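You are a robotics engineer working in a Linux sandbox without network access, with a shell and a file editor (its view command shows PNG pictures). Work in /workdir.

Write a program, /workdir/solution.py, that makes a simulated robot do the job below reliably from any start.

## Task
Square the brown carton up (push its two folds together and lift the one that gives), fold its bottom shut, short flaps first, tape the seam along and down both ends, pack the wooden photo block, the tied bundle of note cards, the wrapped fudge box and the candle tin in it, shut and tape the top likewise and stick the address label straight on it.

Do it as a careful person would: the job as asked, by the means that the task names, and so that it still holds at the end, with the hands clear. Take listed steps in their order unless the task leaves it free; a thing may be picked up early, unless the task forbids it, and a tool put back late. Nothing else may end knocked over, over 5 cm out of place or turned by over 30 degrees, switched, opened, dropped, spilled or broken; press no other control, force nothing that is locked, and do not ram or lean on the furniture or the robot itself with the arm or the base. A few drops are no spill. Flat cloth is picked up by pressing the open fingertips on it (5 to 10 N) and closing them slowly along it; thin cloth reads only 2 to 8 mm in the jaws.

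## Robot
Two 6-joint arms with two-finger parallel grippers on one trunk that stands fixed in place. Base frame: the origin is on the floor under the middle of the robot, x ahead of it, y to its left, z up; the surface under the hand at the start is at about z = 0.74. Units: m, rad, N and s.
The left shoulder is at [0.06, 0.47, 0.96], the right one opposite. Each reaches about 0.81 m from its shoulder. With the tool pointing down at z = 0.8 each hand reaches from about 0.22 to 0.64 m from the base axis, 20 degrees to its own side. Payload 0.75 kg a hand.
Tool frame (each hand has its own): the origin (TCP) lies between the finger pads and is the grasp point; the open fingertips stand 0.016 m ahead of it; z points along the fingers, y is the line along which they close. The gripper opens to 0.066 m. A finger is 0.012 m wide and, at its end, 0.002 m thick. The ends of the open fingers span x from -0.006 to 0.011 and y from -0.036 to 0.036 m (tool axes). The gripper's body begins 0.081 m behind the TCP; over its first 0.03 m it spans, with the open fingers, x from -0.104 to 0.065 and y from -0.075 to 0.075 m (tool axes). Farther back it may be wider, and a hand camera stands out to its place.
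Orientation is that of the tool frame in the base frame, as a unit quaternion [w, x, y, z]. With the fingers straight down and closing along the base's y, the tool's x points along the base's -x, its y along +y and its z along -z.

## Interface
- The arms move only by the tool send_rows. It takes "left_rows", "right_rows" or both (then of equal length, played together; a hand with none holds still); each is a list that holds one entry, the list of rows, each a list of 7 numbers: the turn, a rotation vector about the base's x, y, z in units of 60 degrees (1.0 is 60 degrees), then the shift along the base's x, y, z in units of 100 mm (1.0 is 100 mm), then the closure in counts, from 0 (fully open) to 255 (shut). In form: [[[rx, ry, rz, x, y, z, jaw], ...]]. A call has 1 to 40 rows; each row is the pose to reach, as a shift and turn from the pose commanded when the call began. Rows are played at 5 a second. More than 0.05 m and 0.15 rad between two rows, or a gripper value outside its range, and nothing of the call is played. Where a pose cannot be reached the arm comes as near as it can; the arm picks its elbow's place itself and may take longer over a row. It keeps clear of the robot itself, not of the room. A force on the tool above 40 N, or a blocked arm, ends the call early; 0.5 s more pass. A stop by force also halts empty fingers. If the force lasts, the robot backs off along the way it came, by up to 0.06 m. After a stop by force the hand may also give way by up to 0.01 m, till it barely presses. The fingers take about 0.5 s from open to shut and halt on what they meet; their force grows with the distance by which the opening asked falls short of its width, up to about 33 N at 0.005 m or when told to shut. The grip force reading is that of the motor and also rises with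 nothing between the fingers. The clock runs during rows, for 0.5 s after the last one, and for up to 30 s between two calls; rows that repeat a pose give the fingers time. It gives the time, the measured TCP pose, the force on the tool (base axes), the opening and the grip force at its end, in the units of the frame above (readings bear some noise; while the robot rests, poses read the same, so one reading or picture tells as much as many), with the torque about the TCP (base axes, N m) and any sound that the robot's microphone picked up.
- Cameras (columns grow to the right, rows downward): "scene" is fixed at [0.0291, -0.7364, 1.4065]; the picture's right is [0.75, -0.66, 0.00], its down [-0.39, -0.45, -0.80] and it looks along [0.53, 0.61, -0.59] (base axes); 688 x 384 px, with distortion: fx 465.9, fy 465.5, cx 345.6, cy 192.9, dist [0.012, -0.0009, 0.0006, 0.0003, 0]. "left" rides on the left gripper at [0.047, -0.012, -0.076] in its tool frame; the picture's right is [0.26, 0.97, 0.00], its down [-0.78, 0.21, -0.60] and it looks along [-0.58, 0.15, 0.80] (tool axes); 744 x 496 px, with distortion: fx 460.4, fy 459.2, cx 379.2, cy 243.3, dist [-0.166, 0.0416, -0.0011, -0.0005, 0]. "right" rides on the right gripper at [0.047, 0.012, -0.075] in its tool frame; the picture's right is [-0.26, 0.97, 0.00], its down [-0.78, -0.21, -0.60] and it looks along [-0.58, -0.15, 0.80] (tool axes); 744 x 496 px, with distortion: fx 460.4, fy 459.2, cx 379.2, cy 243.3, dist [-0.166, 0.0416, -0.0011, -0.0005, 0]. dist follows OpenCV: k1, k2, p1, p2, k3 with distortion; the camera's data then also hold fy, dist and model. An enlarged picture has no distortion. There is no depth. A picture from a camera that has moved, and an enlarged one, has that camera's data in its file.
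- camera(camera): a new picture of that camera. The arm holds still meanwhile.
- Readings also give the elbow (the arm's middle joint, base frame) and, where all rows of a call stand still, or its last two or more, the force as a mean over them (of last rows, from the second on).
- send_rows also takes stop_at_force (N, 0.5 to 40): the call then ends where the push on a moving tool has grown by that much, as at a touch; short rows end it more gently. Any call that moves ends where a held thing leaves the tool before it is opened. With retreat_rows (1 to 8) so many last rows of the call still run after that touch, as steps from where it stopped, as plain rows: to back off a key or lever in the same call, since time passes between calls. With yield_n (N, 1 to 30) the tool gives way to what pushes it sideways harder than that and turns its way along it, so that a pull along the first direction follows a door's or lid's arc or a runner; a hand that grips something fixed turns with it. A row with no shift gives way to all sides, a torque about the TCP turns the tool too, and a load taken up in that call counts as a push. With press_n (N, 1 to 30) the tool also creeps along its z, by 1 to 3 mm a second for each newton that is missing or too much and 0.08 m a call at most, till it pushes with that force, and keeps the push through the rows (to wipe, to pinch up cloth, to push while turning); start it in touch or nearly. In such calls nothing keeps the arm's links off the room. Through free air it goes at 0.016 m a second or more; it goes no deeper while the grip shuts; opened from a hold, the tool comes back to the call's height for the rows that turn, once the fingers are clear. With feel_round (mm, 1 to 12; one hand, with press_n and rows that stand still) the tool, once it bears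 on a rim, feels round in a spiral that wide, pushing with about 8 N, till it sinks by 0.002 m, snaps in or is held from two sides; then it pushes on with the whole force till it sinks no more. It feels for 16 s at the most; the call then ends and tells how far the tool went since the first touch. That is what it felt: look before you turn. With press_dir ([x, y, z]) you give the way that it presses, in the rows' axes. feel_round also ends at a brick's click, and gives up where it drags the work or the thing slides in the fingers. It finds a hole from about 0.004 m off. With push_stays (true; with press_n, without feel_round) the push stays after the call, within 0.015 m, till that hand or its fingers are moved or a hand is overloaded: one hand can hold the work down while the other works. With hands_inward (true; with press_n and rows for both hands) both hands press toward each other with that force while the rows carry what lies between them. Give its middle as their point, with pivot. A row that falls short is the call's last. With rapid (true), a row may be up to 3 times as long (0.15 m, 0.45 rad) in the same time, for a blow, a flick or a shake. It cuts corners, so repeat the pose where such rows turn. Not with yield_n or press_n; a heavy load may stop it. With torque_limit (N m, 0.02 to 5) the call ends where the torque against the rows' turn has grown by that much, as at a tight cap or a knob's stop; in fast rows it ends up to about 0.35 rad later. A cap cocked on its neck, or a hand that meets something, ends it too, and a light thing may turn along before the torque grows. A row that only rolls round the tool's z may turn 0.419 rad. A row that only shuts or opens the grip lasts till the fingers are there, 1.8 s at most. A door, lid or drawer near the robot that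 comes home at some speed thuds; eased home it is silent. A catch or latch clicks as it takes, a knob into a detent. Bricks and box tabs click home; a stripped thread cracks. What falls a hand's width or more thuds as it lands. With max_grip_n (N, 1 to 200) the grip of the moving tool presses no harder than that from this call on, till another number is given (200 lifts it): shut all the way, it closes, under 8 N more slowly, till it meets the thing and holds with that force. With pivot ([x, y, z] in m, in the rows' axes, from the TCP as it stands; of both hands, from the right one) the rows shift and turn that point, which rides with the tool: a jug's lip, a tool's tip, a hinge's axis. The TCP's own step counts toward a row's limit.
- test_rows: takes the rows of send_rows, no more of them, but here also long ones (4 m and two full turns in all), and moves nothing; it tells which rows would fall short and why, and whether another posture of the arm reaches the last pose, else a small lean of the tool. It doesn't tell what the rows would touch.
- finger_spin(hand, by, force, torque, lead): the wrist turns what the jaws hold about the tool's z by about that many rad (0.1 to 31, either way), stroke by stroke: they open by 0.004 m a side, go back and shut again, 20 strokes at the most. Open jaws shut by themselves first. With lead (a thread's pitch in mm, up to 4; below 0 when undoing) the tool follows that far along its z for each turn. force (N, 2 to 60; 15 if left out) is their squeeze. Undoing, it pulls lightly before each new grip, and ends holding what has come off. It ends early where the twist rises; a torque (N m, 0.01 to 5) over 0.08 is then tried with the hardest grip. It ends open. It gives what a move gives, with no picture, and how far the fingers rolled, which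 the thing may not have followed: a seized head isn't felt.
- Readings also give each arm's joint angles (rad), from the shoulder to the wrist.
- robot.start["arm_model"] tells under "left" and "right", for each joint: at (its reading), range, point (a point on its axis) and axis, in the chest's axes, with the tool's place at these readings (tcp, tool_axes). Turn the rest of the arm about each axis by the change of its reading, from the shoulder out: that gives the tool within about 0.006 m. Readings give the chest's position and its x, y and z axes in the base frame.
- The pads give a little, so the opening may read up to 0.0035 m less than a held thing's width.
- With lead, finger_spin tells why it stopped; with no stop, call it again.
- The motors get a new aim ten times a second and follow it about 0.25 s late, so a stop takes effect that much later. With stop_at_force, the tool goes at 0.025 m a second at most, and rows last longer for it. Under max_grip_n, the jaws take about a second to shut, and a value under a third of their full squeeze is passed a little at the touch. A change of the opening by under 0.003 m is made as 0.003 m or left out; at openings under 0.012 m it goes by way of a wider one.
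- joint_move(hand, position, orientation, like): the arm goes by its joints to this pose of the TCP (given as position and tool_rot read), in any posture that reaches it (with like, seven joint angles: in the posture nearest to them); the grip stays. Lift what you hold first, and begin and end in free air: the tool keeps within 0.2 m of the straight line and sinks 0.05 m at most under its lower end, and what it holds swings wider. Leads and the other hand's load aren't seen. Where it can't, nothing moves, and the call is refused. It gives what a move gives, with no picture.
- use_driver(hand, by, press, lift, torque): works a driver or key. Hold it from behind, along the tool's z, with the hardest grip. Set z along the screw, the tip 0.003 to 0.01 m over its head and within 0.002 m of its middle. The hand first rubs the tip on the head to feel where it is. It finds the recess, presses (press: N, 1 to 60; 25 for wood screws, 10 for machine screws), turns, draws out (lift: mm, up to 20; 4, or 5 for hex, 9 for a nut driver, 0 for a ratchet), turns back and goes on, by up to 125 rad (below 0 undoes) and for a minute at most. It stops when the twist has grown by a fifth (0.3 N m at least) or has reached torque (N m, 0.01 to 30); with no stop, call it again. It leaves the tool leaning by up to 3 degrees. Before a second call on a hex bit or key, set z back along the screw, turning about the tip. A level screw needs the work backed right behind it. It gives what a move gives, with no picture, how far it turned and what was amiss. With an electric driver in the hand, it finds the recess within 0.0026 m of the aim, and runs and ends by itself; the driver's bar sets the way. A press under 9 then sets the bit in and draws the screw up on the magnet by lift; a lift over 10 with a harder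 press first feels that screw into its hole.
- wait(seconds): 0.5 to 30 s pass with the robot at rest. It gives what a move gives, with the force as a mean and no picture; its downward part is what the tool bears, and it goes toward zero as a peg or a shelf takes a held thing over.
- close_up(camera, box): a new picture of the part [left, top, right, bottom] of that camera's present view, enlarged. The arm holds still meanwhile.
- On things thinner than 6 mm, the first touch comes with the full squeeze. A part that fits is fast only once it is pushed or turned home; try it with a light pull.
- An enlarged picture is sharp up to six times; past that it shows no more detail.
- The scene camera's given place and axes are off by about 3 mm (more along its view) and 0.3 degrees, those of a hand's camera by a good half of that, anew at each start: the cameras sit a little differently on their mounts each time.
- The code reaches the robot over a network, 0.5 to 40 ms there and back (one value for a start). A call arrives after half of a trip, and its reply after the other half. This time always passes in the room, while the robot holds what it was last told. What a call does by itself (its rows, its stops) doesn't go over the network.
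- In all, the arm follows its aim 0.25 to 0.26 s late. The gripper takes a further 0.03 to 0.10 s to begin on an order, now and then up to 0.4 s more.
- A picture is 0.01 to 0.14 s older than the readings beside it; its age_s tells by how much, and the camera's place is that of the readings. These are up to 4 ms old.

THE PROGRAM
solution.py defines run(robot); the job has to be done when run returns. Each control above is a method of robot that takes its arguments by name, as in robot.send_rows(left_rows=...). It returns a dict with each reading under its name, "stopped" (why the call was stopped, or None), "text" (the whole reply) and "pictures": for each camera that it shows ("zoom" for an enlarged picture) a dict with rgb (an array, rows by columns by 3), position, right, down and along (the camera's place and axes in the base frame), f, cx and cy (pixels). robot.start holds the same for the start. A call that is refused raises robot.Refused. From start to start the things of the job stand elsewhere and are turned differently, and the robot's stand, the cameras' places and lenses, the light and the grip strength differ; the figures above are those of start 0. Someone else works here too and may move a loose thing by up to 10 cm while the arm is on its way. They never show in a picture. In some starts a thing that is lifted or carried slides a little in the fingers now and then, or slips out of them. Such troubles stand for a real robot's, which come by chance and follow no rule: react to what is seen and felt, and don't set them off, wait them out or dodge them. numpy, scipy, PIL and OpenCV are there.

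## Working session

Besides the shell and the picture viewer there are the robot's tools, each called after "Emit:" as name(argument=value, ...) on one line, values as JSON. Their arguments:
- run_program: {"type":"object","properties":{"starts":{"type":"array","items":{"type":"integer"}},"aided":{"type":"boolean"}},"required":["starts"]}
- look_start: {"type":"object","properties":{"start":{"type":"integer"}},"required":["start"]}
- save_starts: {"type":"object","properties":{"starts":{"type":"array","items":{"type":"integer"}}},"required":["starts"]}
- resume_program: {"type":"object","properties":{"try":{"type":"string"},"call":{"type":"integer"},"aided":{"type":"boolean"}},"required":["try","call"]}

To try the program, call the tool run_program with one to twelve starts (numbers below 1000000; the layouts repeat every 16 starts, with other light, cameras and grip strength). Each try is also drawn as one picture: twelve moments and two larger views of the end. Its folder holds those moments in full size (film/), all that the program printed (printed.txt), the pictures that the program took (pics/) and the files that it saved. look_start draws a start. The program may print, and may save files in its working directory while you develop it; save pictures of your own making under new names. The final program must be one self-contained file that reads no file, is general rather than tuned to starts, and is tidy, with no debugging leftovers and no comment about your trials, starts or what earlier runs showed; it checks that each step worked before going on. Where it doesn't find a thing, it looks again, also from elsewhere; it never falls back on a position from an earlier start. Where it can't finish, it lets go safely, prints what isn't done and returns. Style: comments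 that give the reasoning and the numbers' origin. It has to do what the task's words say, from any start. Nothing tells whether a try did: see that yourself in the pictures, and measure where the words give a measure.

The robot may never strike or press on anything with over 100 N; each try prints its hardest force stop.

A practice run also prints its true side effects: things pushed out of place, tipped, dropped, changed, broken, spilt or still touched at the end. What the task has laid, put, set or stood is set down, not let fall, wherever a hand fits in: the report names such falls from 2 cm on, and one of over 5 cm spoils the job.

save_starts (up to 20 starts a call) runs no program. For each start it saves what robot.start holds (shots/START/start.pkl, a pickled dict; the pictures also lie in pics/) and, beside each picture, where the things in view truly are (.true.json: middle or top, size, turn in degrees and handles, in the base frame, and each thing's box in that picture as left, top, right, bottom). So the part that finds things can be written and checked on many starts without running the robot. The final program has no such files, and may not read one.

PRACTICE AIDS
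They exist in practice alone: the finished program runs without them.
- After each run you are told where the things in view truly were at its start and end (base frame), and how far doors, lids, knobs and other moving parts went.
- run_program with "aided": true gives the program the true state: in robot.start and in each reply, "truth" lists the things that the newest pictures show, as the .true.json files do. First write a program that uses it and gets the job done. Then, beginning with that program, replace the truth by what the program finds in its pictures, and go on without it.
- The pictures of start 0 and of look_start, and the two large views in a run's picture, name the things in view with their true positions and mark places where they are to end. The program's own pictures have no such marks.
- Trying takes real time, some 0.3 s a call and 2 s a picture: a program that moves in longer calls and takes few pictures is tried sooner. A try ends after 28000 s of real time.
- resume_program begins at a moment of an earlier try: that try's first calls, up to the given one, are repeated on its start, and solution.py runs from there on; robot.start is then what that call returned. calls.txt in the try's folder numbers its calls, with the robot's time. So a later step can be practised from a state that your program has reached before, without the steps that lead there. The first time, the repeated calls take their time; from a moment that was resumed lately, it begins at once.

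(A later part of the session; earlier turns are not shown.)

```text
truly, at the start (base frame, m): brown carton middle [0.457, -0.231, 0.742], turned -92.0 degrees; wooden photo block middle [0.394, -0.049, 0.752], turned -76.0 degrees; brown carton inside top [0.415, -0.23, 0.813], turned -92.0 degrees; tied bundle of note cards middle [0.498, -0.07, 0.75], turned 76.0 degrees; wrapped fudge box middle [0.428, 0.193, 0.757], turned -26.0 degrees; candle tin middle [0.486, 0.056, 0.757], turned 142.0 degrees; address label middle [0.628, 0.062, 0.815], turned -85.0 degrees; brown carton left bottom flap middle [0.378, -0.198, 0.748], turned to 0.0 degrees (shut 90.0, open 0.0); brown carton front bottom flap middle [0.373, -0.228, 0.742], turned to 0.0 degrees (shut 90.0, open 0.0); brown carton left wall middle [0.458, -0.201, 0.748], turned to 2.0 degrees (shut 90.0, open 0.0); brown carton back bottom flap middle [0.368, -0.368, 0.751], turned to 0.0 degrees (shut 90.0, open 0.0); brown carton back wall middle [0.451, -0.371, 0.751], turned to 178.0 degrees (shut 90.0, open 0.0); brown carton left top flap middle [0.538, -0.204, 0.748], turned to 0.0 degrees (shut 90.0, open 0.0); brown carton front top flap middle [0.541, -0.235, 0.742], turned to 0.0 degrees (shut 90.0, open 0.0); brown carton back top flap middle [0.535, -0.374, 0.751], turned to 0.0 degrees (shut 90.0, open 0.0); label feeder middle [0.654, 0.064, 0.777], turned -85.0 degrees
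truly, at the end (base frame, m): brown carton middle [0.319, -0.136, 0.858], turned -30.0 degrees; wooden photo block middle [0.335, 0.202, 0.752], turned 0.0 degrees; brown carton inside top [0.355, -0.074, 0.901], turned -30.0 degrees; tied bundle of note cards middle [0.358, 0.095, 0.75], turned 135.0 degrees; wrapped fudge box middle [0.562, 0.212, 0.757], turned 89.0 degrees; candle tin middle [0.486, 0.056, 0.757], turned 142.0 degrees; address label middle [0.628, 0.062, 0.815], turned -85.0 degrees; brown carton front bottom flap middle [0.319, -0.137, 0.942], turned to -0.4 degrees (shut 90.0, open 0.0); brown carton left bottom flap middle [0.285, -0.039, 0.939], turned to -0.9 degrees (shut 90.0, open 0.0); brown carton back bottom flap middle [0.429, -0.043, 0.943], turned to -1.3 degrees (shut 90.0, open 0.0); brown carton right bottom flap middle [0.462, -0.141, 0.939], turned to -0.2 degrees (shut 90.0, open 0.0); brown carton left wall middle [0.286, -0.039, 0.859], turned to 69.5 degrees (shut 90.0, open 0.0); brown carton back wall middle [0.428, -0.043, 0.859], turned to 110.5 degrees (shut 90.0, open 0.0); brown carton right wall middle [0.462, -0.141, 0.859], turned to 69.5 degrees (shut 90.0, open 0.0); brown carton front top flap middle [0.322, -0.132, 0.775], turned to 8.4 degrees (shut 90.0, open 0.0); brown carton left top flap middle [0.286, -0.039, 0.779], turned to -0.2 degrees (shut 90.0, open 0.0)
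truly, parts that move: brown carton left bottom flap turns from 90 (shut) to 0 (open) degrees: 0 at the start, -8.2 to 0.3 on the way, -0.9 at the end; brown carton front bottom flap turns from 90 (shut) to 0 (open) degrees: 0 at the start, -0.4 to 0.1 on the way, -0.4 at the end; brown carton left wall turns from 90 (shut) to 0 (open) degrees: 2 at the start, 2 to 118.9 on the way, 69.5 at the end; brown carton back bottom flap turns from 90 (shut) to 0 (open) degrees: 0 at the start, -3.2 to 0 on the way, -1.3 at the end; brown carton back wall turns from 90 (shut) to 0 (open) degrees: 178 at the start, 61.1 to 178 on the way, 110.5 at the end; brown carton left top flap turns from 90 (shut) to 0 (open) degrees: 0 at the start, -10 to 0.4 on the way, -0.2 at the end; brown carton front top flap turns from 90 (shut) to 0 (open) degrees: 0 at the start, 0 to 19.5 on the way, 8.4 at the end; brown carton back top flap turns from 90 (shut) to 0 (open) degrees: 0 at the start, -10.1 to 6.1 on the way, 0.8 at the end

start 39: the program ran to its end; ended at 249 s after 117 calls; force stops 0; side effects: none; picture: runs/082_start39/film.png
truly, at the start (base frame, m): wooden photo block middle [0.324, 0.089, 0.752], turned -87.0 degrees; brown carton inside top [0.345, -0.073, 0.813], turned -82.0 degrees; tied bundle of note cards middle [0.449, 0.167, 0.75], turned -148.0 degrees; wrapped fudge box middle [0.354, 0.162, 0.757], turned -88.0 degrees; candle tin middle [0.413, 0.276, 0.757], turned 54.0 degrees; address label middle [0.611, 0.119, 0.815], turned -84.0 degrees; brown carton back wall middle [0.407, -0.205, 0.751], turned to 178.0 degrees (shut 90.0, open 0.0); brown carton back bottom flap middle [0.324, -0.217, 0.751], turned to 0.0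 degrees (shut 90.0, open 0.0); brown carton right wall middle [0.411, -0.235, 0.744], turned to 2.0 degrees (shut 90.0, open 0.0); brown carton back top flap middle [0.49, -0.193, 0.751], turned to 0.0 degrees (shut 90.0, open 0.0); brown carton left wall middle [0.382, -0.037, 0.748], turned to 2.0 degrees (shut 90.0, open 0.0); brown carton right bottom flap middle [0.332, -0.246, 0.744], turned to -0.0 degrees (shut 90.0, open 0.0); brown carton front bottom flap middle [0.303, -0.079, 0.742], turned to 0.0 degrees (shut 90.0, open 0.0); brown carton right top flap middle [0.49, -0.223, 0.744], turned to -0.0 degrees (shut 90.0, open 0.0); brown carton left bottom flap middle [0.303, -0.048, 0.748], turned to 0.0 degrees (shut 90.0, open 0.0); brown carton front top flap middle [0.469, -0.054, 0.742], turned to 0.0 degrees (shut 90.0, open 0.0)
truly, at the end (base frame, m): brown carton middle [0.386, -0.067, 0.742], turned -82.0 degrees; wooden photo block middle [0.324, 0.087, 0.752], turned -87.0 degrees; brown carton inside top [0.345, -0.073, 0.813], turned -82.0 degrees; tied bundle of note cards middle [0.567, 0.317, 0.75], turned -90.0 degrees; wrapped fudge box middle [0.325, 0.315, 0.757], turned 91.0 degrees; candle tin middle [0.413, 0.276, 0.757], turned 54.0 degrees; address label middle [0.611, 0.119, 0.815], turned -84.0 degrees; brown carton left bottom flap middle [0.303, -0.048, 0.748], turned to 0.0 degrees (shut 90.0, open 0.0); brown carton left wall middle [0.382, -0.037, 0.748], turned to 2.0 degrees (shut 90.0, open 0.0); brown carton front bottom flap middle [0.303, -0.079, 0.742], turned to 0.0 degrees (shut 90.0, open 0.0); brown carton left top flap middle [0.461, -0.025, 0.748], turned to 0.0 degrees (shut 90.0, open 0.0); brown carton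 front top flap middle [0.469, -0.054, 0.742], turned to 0.0 degrees (shut 90.0, open 0.0); brown carton back wall middle [0.407, -0.205, 0.751], turned to 178.0 degrees (shut 90.0, open 0.0); brown carton back bottom flap middle [0.324, -0.217, 0.751], turned to 0.0 degrees (shut 90.0, open 0.0); label feeder middle [0.637, 0.122, 0.777], turned -84.0 degrees; brown carton back top flap middle [0.49, -0.193, 0.751], turned to 0.0 degrees (shut 90.0, open 0.0)
truly, parts that move: brown carton back wall turns from 90 (shut) to 0 (open) degrees: 178 at the start, 178 to 178 on the way, 178 at the end; brown carton back bottom flap turns from 90 (shut) to 0 (open) degrees: 0 at the start, 0 to 0 on the way, 0 at the end; brown carton right wall turns from 90 (shut) to 0 (open) degrees: 2 at the start, 2 to 2 on the way, 2 at the end; brown carton back top flap turns from 90 (shut) to 0 (open) degrees: 0 at the start, 0 to 0 on the way, 0 at the end; brown carton left wall turns from 90 (shut) to 0 (open) degrees: 2 at the start, 2 to 2 on the way, 2 at the end; brown carton right bottom flap turns from 90 (shut) to 0 (open) degrees: -0 at the start, -0 to -0 on the way, -0 at the end; brown carton front bottom flap turns from 90 (shut) to 0 (open) degrees: 0 at the start, 0 to 0 on the way, 0 at the end; brown carton right top flap turns from 90 (shut) to 0 (open) degrees: -0 at the start, -0 to -0 on the way, -0 at the end

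start 40: the program ran to its end; ended at 701 s after 231 calls; force stops 0; side effects: none; picture: runs/082_start40/film.png
truly, at the start (base frame, m): brown carton middle [0.483, -0.134, 0.742], turned -104.0 degrees; wooden photo block middle [0.383, 0.124, 0.752], turned -81.0 degrees; brown carton inside top [0.442, -0.123, 0.813], turned -104.0 degrees; tied bundle of note cards middle [0.551, 0.058, 0.75], turned 112.0 degrees; wrapped fudge box middle [0.33, -0.027, 0.757], turned -20.0 degrees; candle tin middle [0.491, 0.154, 0.757], turned -80.0 degrees; address label middle [0.604, 0.18, 0.815], turned -96.0 degrees; brown carton back bottom flap middle [0.367, -0.248, 0.751], turned to 0.0 degrees (shut 90.0, open 0.0); brown carton front bottom flap middle [0.402, -0.113, 0.742], turned to 0.0 degrees (shut 90.0, open 0.0); brown carton left bottom flap middle [0.413, -0.085, 0.748], turned to 0.0 degrees (shut 90.0, open 0.0); brown carton right bottom flap middle [0.363, -0.279, 0.744], turned to -0.0 degrees (shut 90.0, open 0.0); brown carton back wall middle [0.448, -0.269, 0.751], turned to 178.0 degrees (shut 90.0, open 0.0); brown carton left wall middle [0.491, -0.105, 0.748], turned to 2.0 degrees (shut 90.0, open 0.0); brown carton right wall middle [0.441, -0.299, 0.744], turned to 2.0 degrees (shut 90.0, open 0.0); brown carton back top flap middle [0.529, -0.29, 0.751], turned to 0.0 degrees (shut 90.0, open 0.0); brown carton front top flap middle [0.564, -0.155, 0.742], turned to 0.0 degrees (shut 90.0, open 0.0)
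truly, at the end (base frame, m): brown carton middle [0.423, -0.165, 0.859], turned 16.0 degrees; wooden photo block middle [0.441, 0.262, 0.752], turned 90.0 degrees; brown carton inside top [0.403, -0.096, 0.901], turned 16.0 degrees; tied bundle of note cards middle [0.551, 0.058, 0.75], turned 112.0 degrees; wrapped fudge box middle [0.361, 0.262, 0.757], turned 91.0 degrees; candle tin middle [0.491, 0.154, 0.757], turned -80.0 degrees; address label middle [0.604, 0.18, 0.815], turned -96.0 degrees; brown carton back bottom flap middle [0.458, -0.026, 0.943], turned to -0.9 degrees (shut 90.0, open 0.0); brown carton left bottom flap middle [0.349, -0.124, 0.938], turned to 10.4 degrees (shut 90.0, open 0.0); brown carton front bottom flap middle [0.424, -0.171, 0.942], turned to -9.7 degrees (shut 90.0, open 0.0); brown carton back wall middle [0.459, -0.026, 0.859], turned to 121.0 degrees (shut 90.0, open 0.0); brown carton left wall middle [0.342, -0.122, 0.859], turned to 59.0 degrees (shut 90.0, open 0.0); brown carton right bottom flap middle [0.536, -0.069, 0.939], turned to 3.7 degrees (shut 90.0, open 0.0); brown carton right wall middle [0.539, -0.069, 0.859], turned to 59.0 degrees (shut 90.0, open 0.0); brown carton left top flap middle [0.342, -0.122, 0.779], turned to -0.1 degrees (shut 90.0, open 0.0); brown carton back top flap middle [0.458, -0.026, 0.775], turned to -0.1 degrees (shut 90.0, open 0.0)
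truly, parts that move: brown carton back bottom flap turns from 90 (shut) to 0 (open) degrees: 0 at the start, -13.8 to 0 on the way, -0.9 at the end; brown carton front bottom flap turns from 90 (shut) to 0 (open) degrees: 0 at the start, -26.4 to 0.3 on the way, -9.7 at the end; brown carton left bottom flap turns from 90 (shut) to 0 (open) degrees: 0 at the start, -0.8 to 21.5 on the way, 10.4 at the end; brown carton right bottom flap turns from 90 (shut) to 0 (open) degrees: -0 at the start, -0.6 to 16.7 on the way, 3.7 at the end; brown carton back wall turns from 90 (shut) to 0 (open) degrees: 178 at the start, 50.2 to 178 on the way, 121 at the end; brown carton left wall turns from 90 (shut) to 0 (open) degrees: 2 at the start, 2 to 129.8 on the way, 59 at the end; brown carton right wall turns from 90 (shut) to 0 (open) degrees: 2 at the start, 2 to 129.8 on the way, 59 at the end; brown carton back top flap turns from 90 (shut) to 0 (open) degrees: 0 at the start, -0.8 to 0.1 on the way, -0.1 at the end

start 41: the program ran to its end; ended at 1878 s after 770 calls; force stops 0; side effects: none; picture: runs/082_start41/film.png
truly, at the start (base frame, m): brown carton middle [0.45, -0.099, 0.742], turned -90.0 degrees; wooden photo block middle [0.352, 0.093, 0.752], turned -87.0 degrees; brown carton inside top [0.408, -0.099, 0.813], turned -90.0 degrees; tied bundle of note cards middle [0.443, 0.129, 0.75], turned 171.0 degrees; wrapped fudge box middle [0.34, 0.181, 0.757], turned 23.0 degrees; candle tin middle [0.315, 0.275, 0.757], turned 67.0 degrees; address label middle [0.598, 0.122, 0.815], turned -73.0 degrees; label feeder middle [0.623, 0.129, 0.777], turned -73.0 degrees; brown carton left bottom flap middle [0.37, -0.069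, 0.748], turned to 0.0 degrees (shut 90.0, open 0.0); brown carton front bottom flap middle [0.366, -0.099, 0.742], turned to 0.0 degrees (shut 90.0, open 0.0); brown carton left wall middle [0.45, -0.068, 0.748], turned to 2.0 degrees (shut 90.0, open 0.0); brown carton left top flap middle [0.53, -0.068, 0.748], turned to 0.0 degrees (shut 90.0, open 0.0); brown carton back bottom flap middle [0.367, -0.239, 0.751], turned to 0.0 degrees (shut 90.0, open 0.0); brown carton front top flap middle [0.534, -0.098, 0.742], turned to 0.0 degrees (shut 90.0, open 0.0); brown carton right bottom flap middle [0.371, -0.269, 0.744], turned to -0.0 degrees (shut 90.0, open 0.0); brown carton back wall middle [0.451, -0.238, 0.751], turned to 178.0 degrees (shut 90.0, open 0.0)
truly, at the end (base frame, m): brown carton middle [0.403, -0.219, 0.79], turned -92.0 degrees; address label middle [0.334, -0.223, 0.84], turned 178.0 degrees; brown carton right top flap middle [0.329, -0.284, 0.834], turned to 90.0 degrees (shut 90.0, open 0.0); brown carton right wall middle [0.328, -0.32, 0.79], turned to 88.4 degrees (shut 90.0, open 0.0); red tape gun middle [0.457, -0.446, 0.769], turned 16.0 degrees; brown carton back top flap middle [0.295, -0.219, 0.838], turned to 90.2 degrees (shut 90.0, open 0.0); brown carton front top flap middle [0.368, -0.217, 0.838], turned to 90.3 degrees (shut 90.0, open 0.0); cardboard base middle [0.509, -0.775, 0.745], turned 112.0 degrees
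truly, parts that move: brown carton left bottom flap turns from 90 (shut) to 0 (open) degrees: 0 at the start, 0 to 148.4 on the way, 89.7 at the end; brown carton front bottom flap turns from 90 (shut) to 0 (open) degrees: 0 at the start, 0 to 90.4 on the way, 90 at the end; brown carton left wall turns from 90 (shut) to 0 (open) degrees: 2 at the start, 2 to 131.4 on the way, 88.4 at the end; brown carton left top flap turns from 90 (shut) to 0 (open) degrees: 0 at the start, 0 to 148.7 on the way, 90 at the end; brown carton back bottom flap turns from 90 (shut) to 0 (open) degrees: 0 at the start, 0 to 90.3 on the way, 90 at the end; brown carton front top flap turns from 90 (shut) to 0 (open) degrees: 0 at the start, -106.6 to 90.3 on the way, 90.3 at the end; brown carton right bottom flap turns from 90 (shut) to 0 (open) degrees: -0 at the start, -0.2 to 148.9 on the way, 89.7 at the end; brown carton back wall turns from 90 (shut) to 0 (open) degrees: 178 at the start, 48.6 to 178 on the way, 91.6 at the end

start 42: the program ran to its end; ended at 1863 s after 792 calls; force stops 0; side effects: none; picture: runs/082_start42/film.png
truly, at the start (base frame, m): brown carton middle [0.454, -0.178, 0.742], turned -71.0 degrees; wooden photo block middle [0.366, 0.084, 0.752], turned -50.0 degrees; brown carton inside top [0.414, -0.192, 0.813], turned -71.0 degrees; tied bundle of note cards middle [0.479, 0.008, 0.75], turned 180.0 degrees; wrapped fudge box middle [0.521, 0.183, 0.757], turned -101.0 degrees; candle tin middle [0.409, 0.186, 0.757], turned -26.0 degrees; address label middle [0.589, 0.02, 0.815], turned -68.0 degrees; brown carton back bottom flap middle [0.419, -0.338, 0.751], turned to 0.0 degrees (shut 90.0, open 0.0);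 brown carton front bottom flap middle [0.375, -0.205, 0.742], turned to 0.0 degrees (shut 90.0, open 0.0); brown carton left bottom flap middle [0.369, -0.175, 0.748], turned to 0.0 degrees (shut 90.0, open 0.0); brown carton back wall middle [0.499, -0.311, 0.751], turned to 178.0 degrees (shut 90.0, open 0.0); brown carton right bottom flap middle [0.433, -0.365, 0.744], turned to -0.0 degrees (shut 90.0, open 0.0); brown carton left wall middle [0.445, -0.15, 0.748], turned to 2.0 degrees (shut 90.0, open 0.0); brown carton right wall middle [0.509, -0.34, 0.744], turned to 2.0 degrees (shut 90.0, open 0.0); brown carton back top flap middle [0.578, -0.284, 0.751], turned to 0.0 degrees (shut 90.0, open 0.0); brown carton front top flap middle [0.534, -0.152, 0.742], turned to 0.0 degrees (shut 90.0, open 0.0)
truly, at the end (base frame, m): brown carton middle [0.433, -0.214, 0.79], turned -50.0 degrees; tied bundle of note cards middle [0.43, -0.309, 0.757], turned 133.0 degrees; address label middle [0.377, -0.261, 0.84], turned -141.0 degrees; brown carton back top flap middle [0.353, -0.287, 0.838], turned to 90.2 degrees (shut 90.0, open 0.0); brown carton right top flap middle [0.422, -0.313, 0.834], turned to 90.0 degrees (shut 90.0, open 0.0); brown carton back wall middle [0.326, -0.31, 0.79], turned to 91.6 degrees (shut 90.0, open 0.0); red tape gun middle [0.508, -0.584, 0.769], turned 11.0 degrees; brown carton right wall middle [0.445, -0.34, 0.79], turned to 88.4 degrees (shut 90.0, open 0.0); brown carton front top flap middle [0.406, -0.238, 0.838], turned to 90.3 degrees (shut 90.0, open 0.0); brown carton left top flap middle [0.338, -0.211, 0.834], turned to 90.0 degrees (shut 90.0, open 0.0); brown carton back bottom flap middle [0.353, -0.287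, 0.742], turned to 90.0 degrees (shut 90.0, open 0.0)
truly, parts that move: brown carton back bottom flap turns from 90 (shut) to 0 (open) degrees: 0 at the start, 0 to 90.3 on the way, 90 at the end; brown carton front bottom flap turns from 90 (shut) to 0 (open) degrees: 0 at the start, 0 to 90.4 on the way, 90 at the end; brown carton left bottom flap turns from 90 (shut) to 0 (open) degrees: 0 at the start, 0 to 148.2 on the way, 89.7 at the end; brown carton back wall turns from 90 (shut) to 0 (open) degrees: 178 at the start, 47.2 to 178 on the way, 91.6 at the end; brown carton right bottom flap turns from 90 (shut) to 0 (open) degrees: -0 at the start, -0.3 to 149.1 on the way, 89.7 at the end; brown carton left wall turns from 90 (shut) to 0 (open) degrees: 2 at the start, 2 to 132.8 on the way, 88.4 at the end; brown carton right wall turns from 90 (shut) to 0 (open) degrees: 2 at the start, 2 to 94.5 on the way, 88.4 at the end; brown carton back top flap turns from 90 (shut) to 0 (open) degrees: 0 at the start, -105.4 to 90.4 on the way, 90.2 at the end

start 44: the program ran to its end; ended at 979 s after 395 calls; force stops 0; side effects: none; picture: runs/082_start44/film.png
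truly, at the start (base frame, m): brown carton middle [0.434, -0.226, 0.742], turned -107.0 degrees; wooden photo block middle [0.323, 0.01, 0.752], turned -93.0 degrees; brown carton inside top [0.394, -0.214, 0.813], turned -107.0 degrees; tied bundle of note cards middle [0.292, -0.101, 0.75], turned 173.0 degrees; wrapped fudge box middle [0.458, -0.004, 0.757], turned -145.0 degrees; candle tin middle [0.374, 0.105, 0.757], turned -63.0 degrees; address label middle [0.592, 0.036, 0.815], turned -67.0 degrees; brown carton back wall middle [0.394, -0.36, 0.751], turned to 178.0 degrees (shut 90.0, open 0.0); brown carton right wall middle [0.385, -0.389, 0.744], turned to 2.0 degrees (shut 90.0, open 0.0); brown carton back bottom flap middle [0.314, -0.336, 0.751], turned to 0.0 degrees (shut 90.0, open 0.0); brown carton right bottom flap middle [0.309, -0.366, 0.744], turned to -0.0 degrees (shut 90.0, open 0.0); brown carton back top flap middle [0.474, -0.384, 0.751], turned to 0.0 degrees (shut 90.0, open 0.0); brown carton right top flap middle [0.462, -0.411, 0.744], turned to -0.0 degrees (shut 90.0, open 0.0); brown carton front bottom flap middle [0.354, -0.202, 0.742], turned to 0.0 degrees (shut 90.0, open 0.0); brown carton left wall middle [0.443, -0.197, 0.748], turned to 2.0 degrees (shut 90.0, open 0.0); brown carton front top flap middle [0.514, -0.25, 0.742], turned to 0.0 degrees (shut 90.0, open 0.0)
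truly, at the end (base frame, m): brown carton middle [0.247, 0.035, 0.859], turned -75.0 degrees; wooden photo block middle [0.573, 0.211, 0.752], turned 90.0 degrees; brown carton inside top [0.317, 0.054, 0.901], turned -75.0 degrees; tied bundle of note cards middle [0.502, 0.15, 0.75], turned -135.0 degrees; wrapped fudge box middle [0.311, 0.213, 0.757], turned -90.0 degrees; candle tin middle [0.442, 0.21, 0.757], turned -64.0 degrees; address label middle [0.592, 0.036, 0.815], turned -67.0 degrees; brown carton front bottom flap middle [0.282, 0.044, 0.907], turned to 90.1 degrees (shut 90.0, open 0.0); brown carton back bottom flap middle [0.352, 0.062, 0.907], turned to 90.3 degrees (shut 90.0, open 0.0); brown carton right bottom flap middle [0.334, -0.011, 0.903], turned to 90.0 degrees (shut 90.0, open 0.0); brown carton left bottom flap middle [0.3, 0.117, 0.903], turned to 90.0 degrees (shut 90.0, open 0.0); brown carton back wall middle [0.386, 0.071, 0.859], turned to 90.6 degrees (shut 90.0, open 0.0); brown carton right wall middle [0.343, -0.045, 0.859], turned to 89.4 degrees (shut 90.0, open 0.0); brown carton left wall middle [0.291, 0.152, 0.859], turned to 89.4 degrees (shut 90.0, open 0.0); brown carton front top flap middle [0.247, 0.035, 0.775], turned to -0.3 degrees (shut 90.0, open 0.0); brown carton right top flap middle [0.343, -0.045, 0.779], turned to -0.0 degrees (shut 90.0, open 0.0)
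truly, parts that move: brown carton back wall turns from 90 (shut) to 0 (open) degrees: 178 at the start, 48.1 to 178 on the way, 90.6 at the end; brown carton right wall turns from 90 (shut) to 0 (open) degrees: 2 at the start, 2 to 93.7 on the way, 89.4 at the end; brown carton back bottom flap turns from 90 (shut) to 0 (open) degrees: 0 at the start, 0 to 90.4 on the way, 90.3 at the end; brown carton right bottom flap turns from 90 (shut) to 0 (open) degrees: -0 at the start, -0.6 to 147.8 on the way, 90 at the end; brown carton back top flap turns from 90 (shut) to 0 (open) degrees: 0 at the start, -7.2 to 3.3 on the way, -0.9 at the end; brown carton right top flap turns from 90 (shut) to 0 (open) degrees: -0 at the start, -0 to -0 on the way, -0 at the end; brown carton front bottom flap turns from 90 (shut) to 0 (open) degrees: 0 at the start, 0 to 90.4 on the way, 90.1 at the end; brown carton left wall turns from 90 (shut) to 0 (open) degrees: 2 at the start, 2 to 131.8 on the way, 89.4 at the end
```

```bash
cd /workdir; for s in 32 33 34 35 36 37 38 39 40 41 42 44; do echo "--- $s"; grep -E "RETRY|FAILED|END|REFUSED|NOT box" runs/082_start$s/out.txt | cut -c1-230 | tail -7; done
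```

```text
--- 32
END
--- 33
[159] RETRY: the flat carton keeps moving
END
--- 34
[107] RETRY: a move ended early: stopped in row 3 (left hand): the held thing left the tool; the commanded pose is now the measured one
[107] FAILED TypeError('<run_path>.on_table() argument after * must be an iterable, not NoneType') ['clear_table:1587', 'attempt:1410', 'move_aside:1579', 'solids:991', 'T:987']
--- 35
[140] RETRY: the note cards comes down on something
[140] FAILED TypeError('<run_path>.on_table() argument after * must be an iterable, not NoneType') ['clear_table:1587', 'attempt:1410', 'move_aside:1579', 'solids:991', 'T:987']
--- 36
[134] RETRY: the flat carton keeps moving
[143] RETRY: the flat carton keeps moving
[168] FAILED Failed('a move ended early: stopped in row 14 (left hand): the force on the tool passed its limit at 40 N (the readings are from after the stop); the commanded pose is now the measured one') ['square_up:1773', 'change
--- 37
[121] RETRY: the flat carton keeps moving
[380] RETRY: the long flaps don't stay open
[385] RETRY: the left arm can't reach [ 0.475 -0.008  0.86 ]
[388] FAILED Failed("the left arm can't reach [ 0.475 -0.008  0.86 ]") ['open_up:2253', 'attempt:1410', 'spread_long_flaps:1887', 'turn_flaps:1858', 'arc:1852', 'play:503', 'command:468']
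--- 38
[203] RETRY: the box doesn't follow the fingers
[216] RETRY: the box doesn't follow the fingers
[229] FAILED Failed("the box doesn't follow the fingers") ['bring_to_work:2403', 'attempt:1410', 'pull_box:1799']
--- 39
[117] RETRY: a move ended early: stopped in row 3 (left hand): the held thing left the tool; the commanded pose is now the measured one
[117] FAILED TypeError('<run_path>.on_table() argument after * must be an iterable, not NoneType') ['clear_table:1587', 'attempt:1410', 'move_aside:1579', 'solids:991', 'T:987']
--- 40
[208]   NOT box [ 0.421 -0.075] [-7. 77. -5. 10.  1.  1.] sup 0.42 |  @find<see_box<fold_short_flaps
[210]   NOT box [ 0.419 -0.075] [ -7.  75.  -2. -12.   1.   1.] sup 0.42 |  @find<see_box<fold_short_flaps
[210] RETRY: the box can't be made out
[227]   NOT box [ 0.391 -0.07 ] [-49.  85.  82.  72.  -6.   1.] sup 0.29 |  @find<see_box<fold_short_flaps
[229]   NOT box [ 0.461 -0.135] [-62.  86.  -5.  38.   1.   0.] sup 0.28 |  @find<see_box<fold_short_flaps
[231]   NOT box [ 0.448 -0.138] [-9. 85.  9. 20.  1. -5.] sup 0.49 |  @find<see_box<fold_short_flaps
[231] FAILED Failed("the box can't be made out") ['shut_flaps:2408', 'attempt:1410', 'fold_short_flaps:1869', 'see_box:1381']
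--- 41
END
--- 42
[121] RETRY: the fingers miss the note cards
[153] RETRY: the flat carton keeps moving
END
--- 44
[150] RETRY: the flat carton keeps moving
[159] RETRY: the flat carton keeps moving
[321] RETRY: the tape isn't on the seam
[389]   NOT box [ 0.369 -0.042] [-55.  88.  90.  90.  90.  90.] sup 0.16 |  @find<see_box<check_tape
[391]   NOT box [0.294 0.059] [-22.  88.  90.  90.  90.  90.] sup 0.23 |  @find<see_box<check_tape
[395]   NOT box [0.282 0.046] [-11.  88.  90.  90.  90.  90.] sup 0.20 |  @find<see_box<check_tape
[395] FAILED Failed("the box can't be made out") ['tape_seam:2186', 'attempt:1410', 'tape_once:2182', 'check_tape:2157', 'see_box:1381']
```

View /workdir/runs/082_start32/film.png

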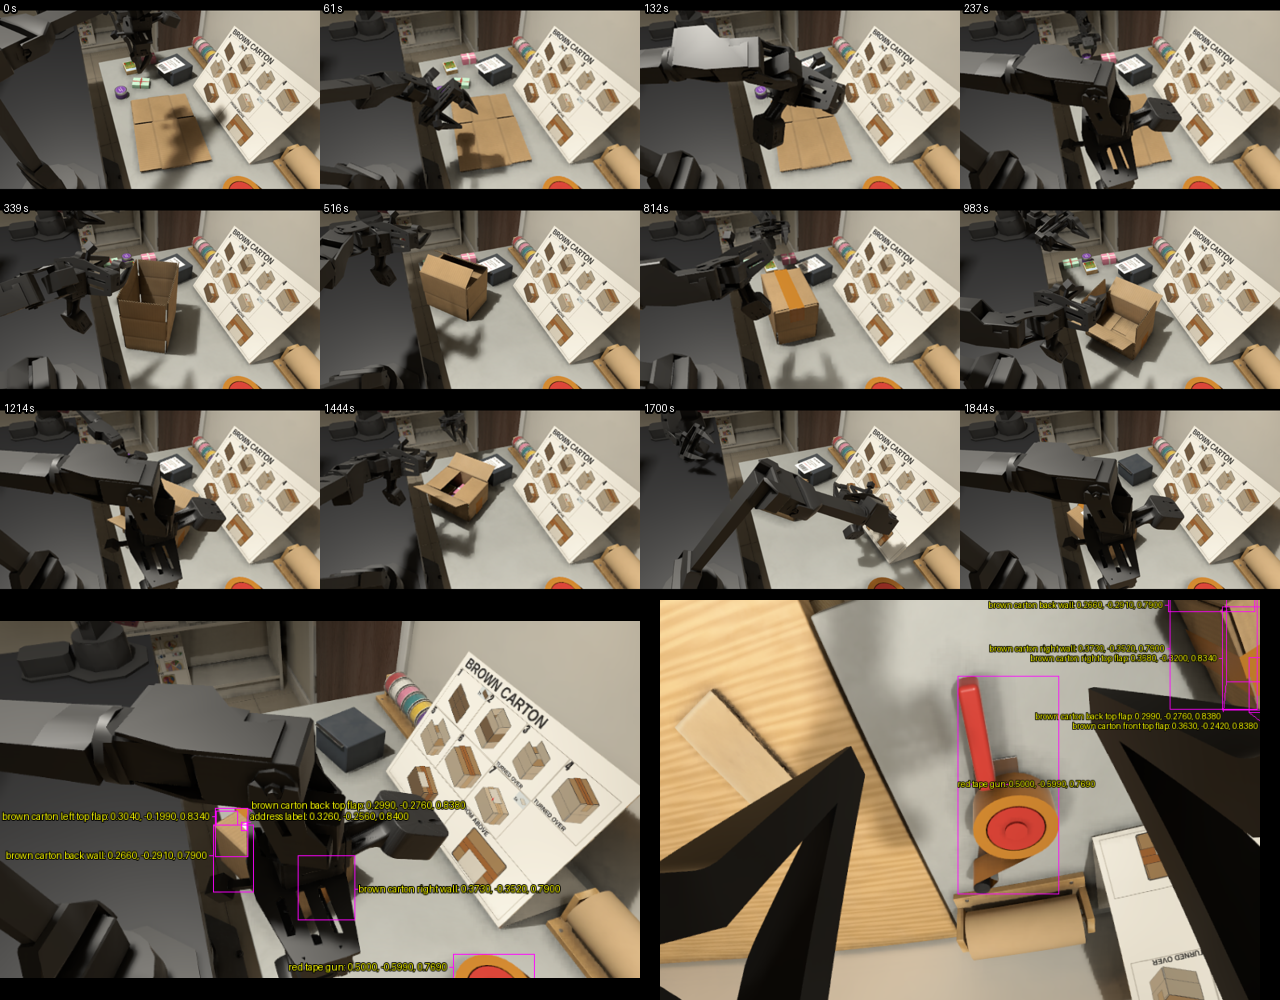

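```bash
cd /workdir; cat src/j_carton.py
```

```text
PUSH_LINE = -0.02  # the folds are pushed here, a little toward the bottom flaps, so that the hands end high enough
HOOK = vec(0, -OPEN / 2, TIP)  # the open right hand works with this fingertip


def at_left_fold(x, z):
    return hand_at((x, PUSH_LINE, z), -30, 0, -X)


def at_right_fold(x, z):
    """The lean lifts the other finger 19 mm, clear of the carton."""
    return hand_at((x, PUSH_LINE, z), 17, 0, -X) @ pose((0, OPEN / 2, 0))


def diagonal(corner):
    """The distance between the two folds when the walls meet at this angle (degrees)."""
    return math.sqrt(0.2 ** 2 + 0.14 ** 2 + 2 * 0.2 * 0.14 * math.cos(corner * DEG))


def by_the_folds(stance, extra=0.005):
    """Both tool poses that hold the open carton between the fingertips, by its two folds.

    A stance is: the corner's angle; the middle's x, y, z; the diagonal's yaw and slope; the roll about it; how far
    each hand leans off it within the carton's section; how far both lean along the folds. Angles are in degrees.
    """
    corner, x, y, z, *angles = stance
    yaw, slope, roll, lean_left, lean_right, rise = np.multiply(angles, DEG)
    M = pose((x, y, z), rot_z(yaw) @ rot_y(-slope) @ rot_x(-roll))
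    half = (diagonal(corner) + extra) / 2
    left, right = (M @ at_tip(side * half * X, rot_y(-side * lean) @ rot_z(-side * rise) @ aim(-side * X, side * Z))
                   for side, lean in ((-1, lean_left), (1, lean_right)))
    return left, right @ pose((0, OPEN / 2, 0))


def standing_up(spot):
    """The stances from just off the table to standing on its top flaps, and the one that bends the corners."""
    x, y, yaw = spot[0], spot[1] + 0.02, spot[3] / DEG
    low = TABLE + 0.118 - PUSH_LINE
    return [vec(*s) for s in ((65, x, y, TABLE + 0.1, -90, 0, 0, 50, 45, 0), (65, x, y, TABLE + 0.19, -90, 0, 20, 15, 15, 0),
                              (65, x, y, TABLE + 0.19, -90, 0, 90, 0, 0, 8), (70, x, y, low, yaw, 0, 90, 0, 0, 8),
                              (133, x, y, low, yaw, 0, 90, 0, 0, 8))]


def box_in_stance(stance):
    box = Box((0, 0, 0), RIM_BOTTOM_UP)
    box.corner = stance[0] * DEG
    to_fold = LONG * X + WIDE * heading(box.corner)
    box.place = vec(stance[1], stance[2], stance[4] * DEG - math.atan2(to_fold[1], to_fold[0]))
    return box


def squaring_sweep(bench, spot):
    F, stances = on_table(*spot[:3]), standing_up(spot)
    pairs = [(F @ at_left_fold(-0.184, 0), F @ at_right_fold(0.184, 0)), (F @ at_left_fold(-0.17, 0), F @ at_right_fold(0.11, 0.115))]
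    pairs += [by_the_folds(a + (b - a) * s) for a, b in zip(stances, stances[1:]) for s in (0, 0.5, 1)]
    hands = [hand for left, right in pairs for hand in (Hand(bench.left, left), Hand(bench.right, right, OPEN))]
    return Sweep(hands, put(bench.flat.parts, F) + bench.solids(map(box_in_stance, stances[-2:])))


def choose_flat_spot(bench):
    """x, y and yaw of the flat carton, and the yaw of its diagonal once it stands."""
    options = [(2 * abs(x - bench.front - 0.13) + (y + 0.3) + abs(turn) / 200 + abs(yaw + 75) / 300, (x, y, (turn - 90) * DEG, yaw * DEG))
               for x in bench.front + vec(0.11, 0.13, 0.15, 0.17) for y in np.arange(-0.3, -0.04, 0.02)
               for turn in (-10, 0, 10) for yaw in (-85, -75, -65)]
    return choose(options, lambda spot: squaring_sweep(bench, spot).merit(bench.fixtures()), "squaring the carton")


def see_flat(bench):
    middle = bench.flat.T[:3, 3]
    bench.confirm(bench.flat, bench.view([bench.right], bench.flat, middle, vec(-0.25, -0.1, 1), 0.38))


def drag_flat(bench):
    """Press the open fingertips on the flat carton and draw it to where both hands get at its folds."""
    flat, arm, place = bench.flat, bench.right, bench.spots["flat"][:3]
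    if not is_at(flat, place):
        holds = [(lean / 100, [Hand(arm, hand_at((0, 0, 0.006), 0, -lean, closing), OPEN)])
                 for lean in (0, 10, 20) for closing in (X, -X)]
        (hand,), stations = plan_shove(bench, flat, place, holds)
        bench.park(bench.left)
        see_flat(bench)
        bench.travel(arm, shifted(flat.T @ hand.T, 0.04 * Z), jaw=OPEN)
        arm.push = -10 * Z
        bench.go(arm, flat.T @ hand.T, step=0.01)
        shove(bench, flat, [hand], stations)
        arm.push = np.zeros(3)
        bench.shift(arm, 0.05 * Z)
    see_flat(bench)
    if not is_at(flat, place, 1.5):
        raise Failed("the flat carton doesn't follow the fingers")


def lift_fold(bench):
    """Push the folds together. The right one gives: it is led up along its arc till the walls stand at 55 degrees."""
    left, right, F = bench.left, bench.right, bench.flat.T
    bench.travel(left, F @ at_left_fold(-0.182, 0.06), jaw=SHUT)
    bench.travel(right, F @ at_right_fold(0.182, 0.06), jaw=OPEN)
    bench.both(F @ at_left_fold(-0.182, 0.001), F @ at_right_fold(0.182, 0.005), step=0.01)
    # Only a push on the upper of the two layers lifts the fold, so the height is felt right here.
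    bench.feel(right, -Z)
    level = apply(right.pose, HOOK)[2] - TABLE + 0.0078
    bench.go(right, F @ at_right_fold(0.182, level + 0.008), step=0.008)
    bench.go(right, F @ at_right_fold(0.182, level), step=0.008)
    bench.settle(right, within=0.0005)
    bench.both(F @ at_left_fold(-0.172, 0.001), F @ at_right_fold(0.168, level), step=0.004)
    right.push_at = HOOK
    left.push, right.push = F[:3, :3] @ vec(22, 0, -2), F[:3, :3] @ vec(-22, 0, 0)
    bench.both(left.goal, right.goal)
    crease = apply(inv(F), left.tip)[0] + 0.2015  # between the long wall, which stays down, and the one that rises
    for start, end, force in ((2, 10, 22), (10, 20, 14), (20, 35, 8), (35, 55, 3)):
        middle = (start + end) / 2 * DEG
        right.push = -force * F[:3, :3] @ vec(math.cos(middle), 0, math.sin(middle))
        left.push = F[:3, :3] @ vec(force * math.cos(middle), 0, -2)
        arc = [F @ at_right_fold(crease + 0.138 * math.cos(a), CARD + 0.138 * math.sin(a))
               for a in np.linspace(start, end, (end - start) // 3 + 1)[1:] * DEG]
        bench.play({left: [left.goal], right: arc})
    left.push = right.push = np.zeros(3)


def change_stance(bench, a, b, extra):
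    pairs = [by_the_folds(a + (b - a) * s, extra) for s in np.linspace(0, 1, 15)[1:]]
    bench.play(dict(zip(bench.arms, zip(*pairs))))


def square_up(bench):
    """Open the carton, stand it bottom up and bend its corners so far that they spring back to square."""
    left, right, spot = bench.left, bench.right, bench.spots["flat"]
    make_room(bench, squaring_sweep(bench, spot))
    bench.attempt(drag_flat)
    lift_fold(bench)
    a, b = left.tip, apply(right.pose, HOOK)
    way, extra = unit(b - a), np.linalg.norm(b - a) - diagonal(55)
    slope = math.asin(way[2]) / DEG
    stances = [vec(55, *(a + b) / 2, math.atan2(way[1], way[0]) / DEG, slope, 0, 60 + slope, 73 - slope, 0)]
    stances += standing_up(spot)
    for a, b in zip(stances, stances[1:]):
        change_stance(bench, a, b, extra)
    bench.call("wait", seconds=6)
    change_stance(bench, stances[-1], stances[-2], extra)
    bench.both(shifted(left.goal, 0.15 * Z), shifted(right.goal, 0.15 * Z))
    right.push_at = vec(0, 0, TIP)
    bench.flat.place, bench.box = None, box_in_stance(np.r_[92, stances[-1][1:]])
    bench.see_box(0.04)


def pull_box(bench, place):
    """Pinch the right short flap, which stands up, and slide the box to a place."""
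    box, arm = bench.box, bench.right
    if not is_at(box, place):
        holds = [(abs(lean - 10) / 100, [Hand(arm, hand_at((LONG, 0, box.rim + 0.036), 0, -lean, closing), 0.04)])
                 for lean in (0, 10, 20) for closing in (X, -X)]
        (hand,), stations = plan_shove(bench, box, place, holds)
        bench.park(bench.left)
        bench.travel(arm, shifted(box.T @ hand.T, 0.06 * Z), jaw=0.04)
        bench.go(arm, box.T @ hand.T, step=0.015)
        bench.grip(arm, SHUT, max_grip_n=200)
        if 0.0007 < arm.width < 0.007:
            shove(bench, box, [hand], stations)
        bench.grip(arm, 0.03)
        bench.shift(arm, 0.06 * Z)
        bench.see_box()
    if not is_at(box, place):
        raise Failed("the box doesn't follow the fingers")


# The flaps' angles, and the pushes that their creases take there at 0.05 m out.
SHORT_FOLD = [(0, 6), (16, 8), (33, 8), (50, 9), (67, 9), (84, 8), (98, 7), (110, 6), (122, 6), (134, 6), (145, 6), (155, 6)]
LONG_FOLD = [(-55, 5), (-45, 5), (-33, 6), (-20, 6), (-5, 6), (10, 6), (25, 8), (40, 9), (55, 10), (68, 9), (80, 8), (90, 6)]
SPREADING = [(0, -5), (-13, -7), (-26, -7), (-39, -7), (-52, -7), (-65, -7), (-78, -7), (-90, -6), (-98, -6), (-105, -5)]


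def beside_flap(crease, rim, angle, out, off):
    """How far from the box's middle and how high a point lies that is `out` along a flap and `off` outside it."""
    a = angle * DEG
    return crease - out * math.sin(a) + off * math.cos(a), rim + out * math.cos(a) + off * math.sin(a)


def on_short_flap(rim, side, angle):
    """The hands stand upright in the end, with just room for both; the camera is kept off the long flap."""
    x, z = beside_flap(0.098, rim - 0.004, angle, np.interp(angle, (45, 90, 140), (0.056, 0.042, 0.04)), 0.006)
    return hand_at((side * x, 0.015, z), side * np.interp(angle, (0, 90, 130, 150), (40, 30, 16, 8)), -6, -X)


def on_long_flap(rim, side, angle):
    """The left hand has the far flap. A flap that is spread wide is taken by its edge, with the finger's flank."""
    y, z = beside_flap(0.069, rim, angle, np.interp(angle, (-70, -25), (0.062, 0.055)), np.interp(angle, (-70, -25), (0.018, 0.006)))
    return hand_at((side * np.interp(angle, (50, 90), (0, 0.008)), -side * y, z), side * 35, -side * 33, side * Y)


def in_long_flap(rim, side, angle):
    y, z = beside_flap(0.069, rim, angle, 0.052, -0.006)
    return hand_at((0, -side * y, z), side * np.interp(angle, (-90, 0), (10, 24)), side * np.interp(angle, (-90, 0), (-10, 0)), -side * Y)


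OFF_FLAP = pose(-0.07 * Z)  # the hands come and go along their own axes, which lean away from the flaps


def flap_sweep(bench, box, on_flap, angles):
    """The hands come at the first of the angles."""
    hands = [Hand(arm, box.T @ on_flap(box.rim, side, a)) for a in angles for arm, side in zip(bench.arms, (-1, 1))]
    return Sweep(hands + [hand._replace(T=hand.T @ OFF_FLAP) for hand in hands[:2]], box.solids + [FOOT.moved(box.T)])


def turn_flaps(bench, on_flap, outward, start, stages, back):
    """Both hands turn two facing flaps at once, so that the box stays put, and hold them till the creases yield.

    `outward` points to the right hand's flap; the stages are (angle, push) pairs, a row each. They are played in one
    quick go: an open box that is squeezed end to end for some seconds creeps out of square and slips away.
    """
    B, rim, sides = bench.box.T, bench.box.rim, dict(zip(bench.arms, (-1, 1)))

    def arc(stages):
        paths = {arm: [B @ on_flap(rim, side, a) for a, _ in stages] for arm, side in sides.items()}
        pushes = {arm: [-push * B[:3, :3] @ (side * outward * math.cos(a * DEG) + Z * math.sin(a * DEG))
                        for a, push in stages] for arm, side in sides.items()}
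        bench.play(paths, pushes=pushes)

    for arm, side in sides.items():
        bench.travel(arm, B @ on_flap(rim, side, start) @ OFF_FLAP, jaw=SHUT)
    bench.both(*(B @ on_flap(rim, side, start) for side in sides.values()), step=0.015)
    # Up to where the flaps stand there is nothing to push yet.
    arc([(a, push * np.clip(abs(a - start) / 30 - 0.4, 0, 1)) for a, push in stages if (a - start) * push > 0])
    bench.call("wait", seconds=6)
    arc([(a, 0) for a in np.linspace(stages[-1][0], back, 11)[1:]])
    bench.both(*(arm.goal @ OFF_FLAP for arm in sides))


def fold_short_flaps(bench):
    """A crease keeps about 0.6 of the angle at which it was held, so the flaps are pushed well into the box."""
    box = bench.box
    turn_flaps(bench, on_short_flap, X, box.flaps[:2].min() / DEG - 16, SHORT_FOLD, 60)
    box.flaps[:2] = 89 * DEG
    bench.see_box(loose=(0, 1))
    if box.flaps[:2].min() < 84 * DEG:
        raise Failed("the short flaps spring back")


def fold_long_flaps(bench):
    """These can't go past flat, so they come back to about 50 degrees: far enough to be pressed shut from above."""
    box = bench.box
    turn_flaps(bench, on_long_flap, -Y, box.flaps[2:].min() / DEG - 15, LONG_FOLD, 30)
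    box.flaps[2:] = 50 * DEG
    bench.see_box(loose=(2, 3))
    if box.flaps[2:].min() < 38 * DEG:
        raise Failed("the long flaps spring back")


def spread_long_flaps(bench):
    """The hand's camera and bracket need the room when it reaches to the box's floor."""
    box = bench.box
    turn_flaps(bench, in_long_flap, -Y, box.flaps[2:].max() / DEG + 12, SPREADING, -30)
    box.flaps[2:] = -60 * DEG
    bench.see_box(loose=(2, 3))
    if box.flaps[2:].max() > -50 * DEG:
        raise Failed("the long flaps don't stay open")


def clamp(bench, hands, out, push):
    """Close in on the box from opposite sides, the right hand from the direction `out`. All is in the box's axes."""
    B = bench.box.T
    for hand, side in zip(hands, (-1, 1)):
        bench.travel(hand.arm, B @ shifted(hand.T, 0.018 * side * out + 0.05 * Z), jaw=OPEN)
    for off, step in ((0.018, 0.02), (0.004, 0.007)):
        bench.both(*(B @ shifted(hand.T, off * side * out) for hand, side in zip(hands, (-1, 1))), step=step)
    bench.left.push, bench.right.push = push * B[:3, :3] @ out, -push * B[:3, :3] @ out
    bench.both(*(B @ hand.T for hand in hands), step=0.002)


def unclamp(bench):
    out = unit(bench.left.push)
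    bench.left.push = bench.right.push = np.zeros(3)
    for d, step in ((0.002 * out, 0.002), (0.016 * out, 0.008)):
        bench.both(shifted(bench.left.goal, -d), shifted(bench.right.goal, d), step=step)
    bench.both(*(shifted(arm.goal, 0.06 * Z) for arm in bench.arms))


def at_corner(box, out, tilt, camera):
    """An open hand that straddles an upright edge of the shut box from the direction `out`, a fingertip on either wall."""
    between = np.sign(out) * (vec(LONG, WIDE, 0) + CARD / 2 - OPEN / 2 * np.abs(out[[1, 0, 2]]))
    way = -out * math.cos(tilt * DEG) - Z * math.sin(tilt * DEG)
    return at_tip(between + 0.005 * out + (box.top - 0.024) * Z, aim(way, camera * cross(Z, out)))


def corner_holds(bench, box):
    """Pairs (cost, hands) that cage the box by opposite corners, for a finger's back finds no grip on card."""
    return [(abs(60 - tilt) / 100 + (45 - abs(angle)) / 100,
             [Hand(arm, at_corner(box, side * heading(angle * DEG), tilt, camera), OPEN)
              for arm, side, camera in zip(bench.arms, (-1, 1), cameras)])
            for angle in (-45, -30, 30, 45) for tilt in (50, 60, 72) for cameras in itertools.product((-1, 1), repeat=2)]


def slide_box(bench, place):
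    """Slide the shut box between both hands; in stages, if no one hold is within reach all the way."""
    box = bench.box
    for _ in range(4):
        if is_at(box, place):
            return
        try:
            hands, stations = plan_shove(bench, box, place, corner_holds(bench, box))
        except NoRoom:
            hands, stations = plan_shove(bench, box, (box.place + place) / 2, corner_holds(bench, box))
        clamp(bench, hands, -unit(hands[1].T[:3, 2] * (X + Y)), 3)
        shove(bench, box, hands, stations)
        unclamp(bench)
        bench.see_box()
    if not is_at(box, place):
        raise Failed("the box doesn't follow the hands")


def caging_merit(bench, box):
    return max(Sweep(hand._replace(T=box.T @ hand.T) for hand in hands).merit(bench.fixtures())
               for _, hands in corner_holds(bench, box))


# Turning over: the hands' height, the roll about the line between them, and their tilt, which keeps the brackets
# and then the cameras off the table. The box's corners swing 0.127 m from that line.
TURNING = [(0.105, 0, 8), (0.145, 0, 5), (0.145, 90, 0), (0.145, 180, -5), (0.08, 180, -8), (0.064, 180, -8)]


def turning_hands(place, height, roll, tilt):
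    """Both hands, open, with the fingertips end-on against the end walls."""
    M = on_table(*place, height) @ pose(R=rot_x(roll * DEG))
    return [M @ at_tip(side * (LONG + CARD / 2) * X, aim(-vec(side * math.cos(tilt * DEG), 0, math.sin(tilt * DEG)), side * Y))
            for side in (-1, 1)]


def turning_sweep(bench, place):
    B, hands = on_table(*place), []
    for stage in TURNING + [(0.145, 45, 3), (0.145, 135, -3)]:
        for arm, side, T in zip(bench.arms, (-1, 1), turning_hands(place, *stage)):
            hands += [Hand(arm, shifted(T, off * side * B[:3, 0]), OPEN) for off in (0, 0.02)]
    return Sweep(hands, [block(-LONG, LONG, -WIDE - 0.015, WIDE + 0.015, 0, 0.06).moved(B),
                         block(-LONG, LONG, -0.127, 0.127, 0.06, 0.23).moved(B)])


def turn_over(bench):
    """Take the box between both hands by its end walls, roll it half a turn and set it on its taped bottom."""
    bench.attempt(slide_box, bench.spots["turn"])
    box = bench.box
    make_room(bench, turning_sweep(bench, box.place))
    clamp(bench, [Hand(arm, inv(box.T) @ T) for arm, T in zip(bench.arms, turning_hands(box.place, *TURNING[0]))], X, 8)
    for a, b in zip(TURNING, TURNING[1:]):
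        stages = np.linspace(a, b, 15 if a[1] != b[1] else 7)[1:]
        bench.play(dict(zip(bench.arms, zip(*(turning_hands(box.place, *stage) for stage in stages)))))
    bench.box = Box(box.place, RIM_UPRIGHT)
    unclamp(bench)
    bench.see_box(loose=range(4))
```

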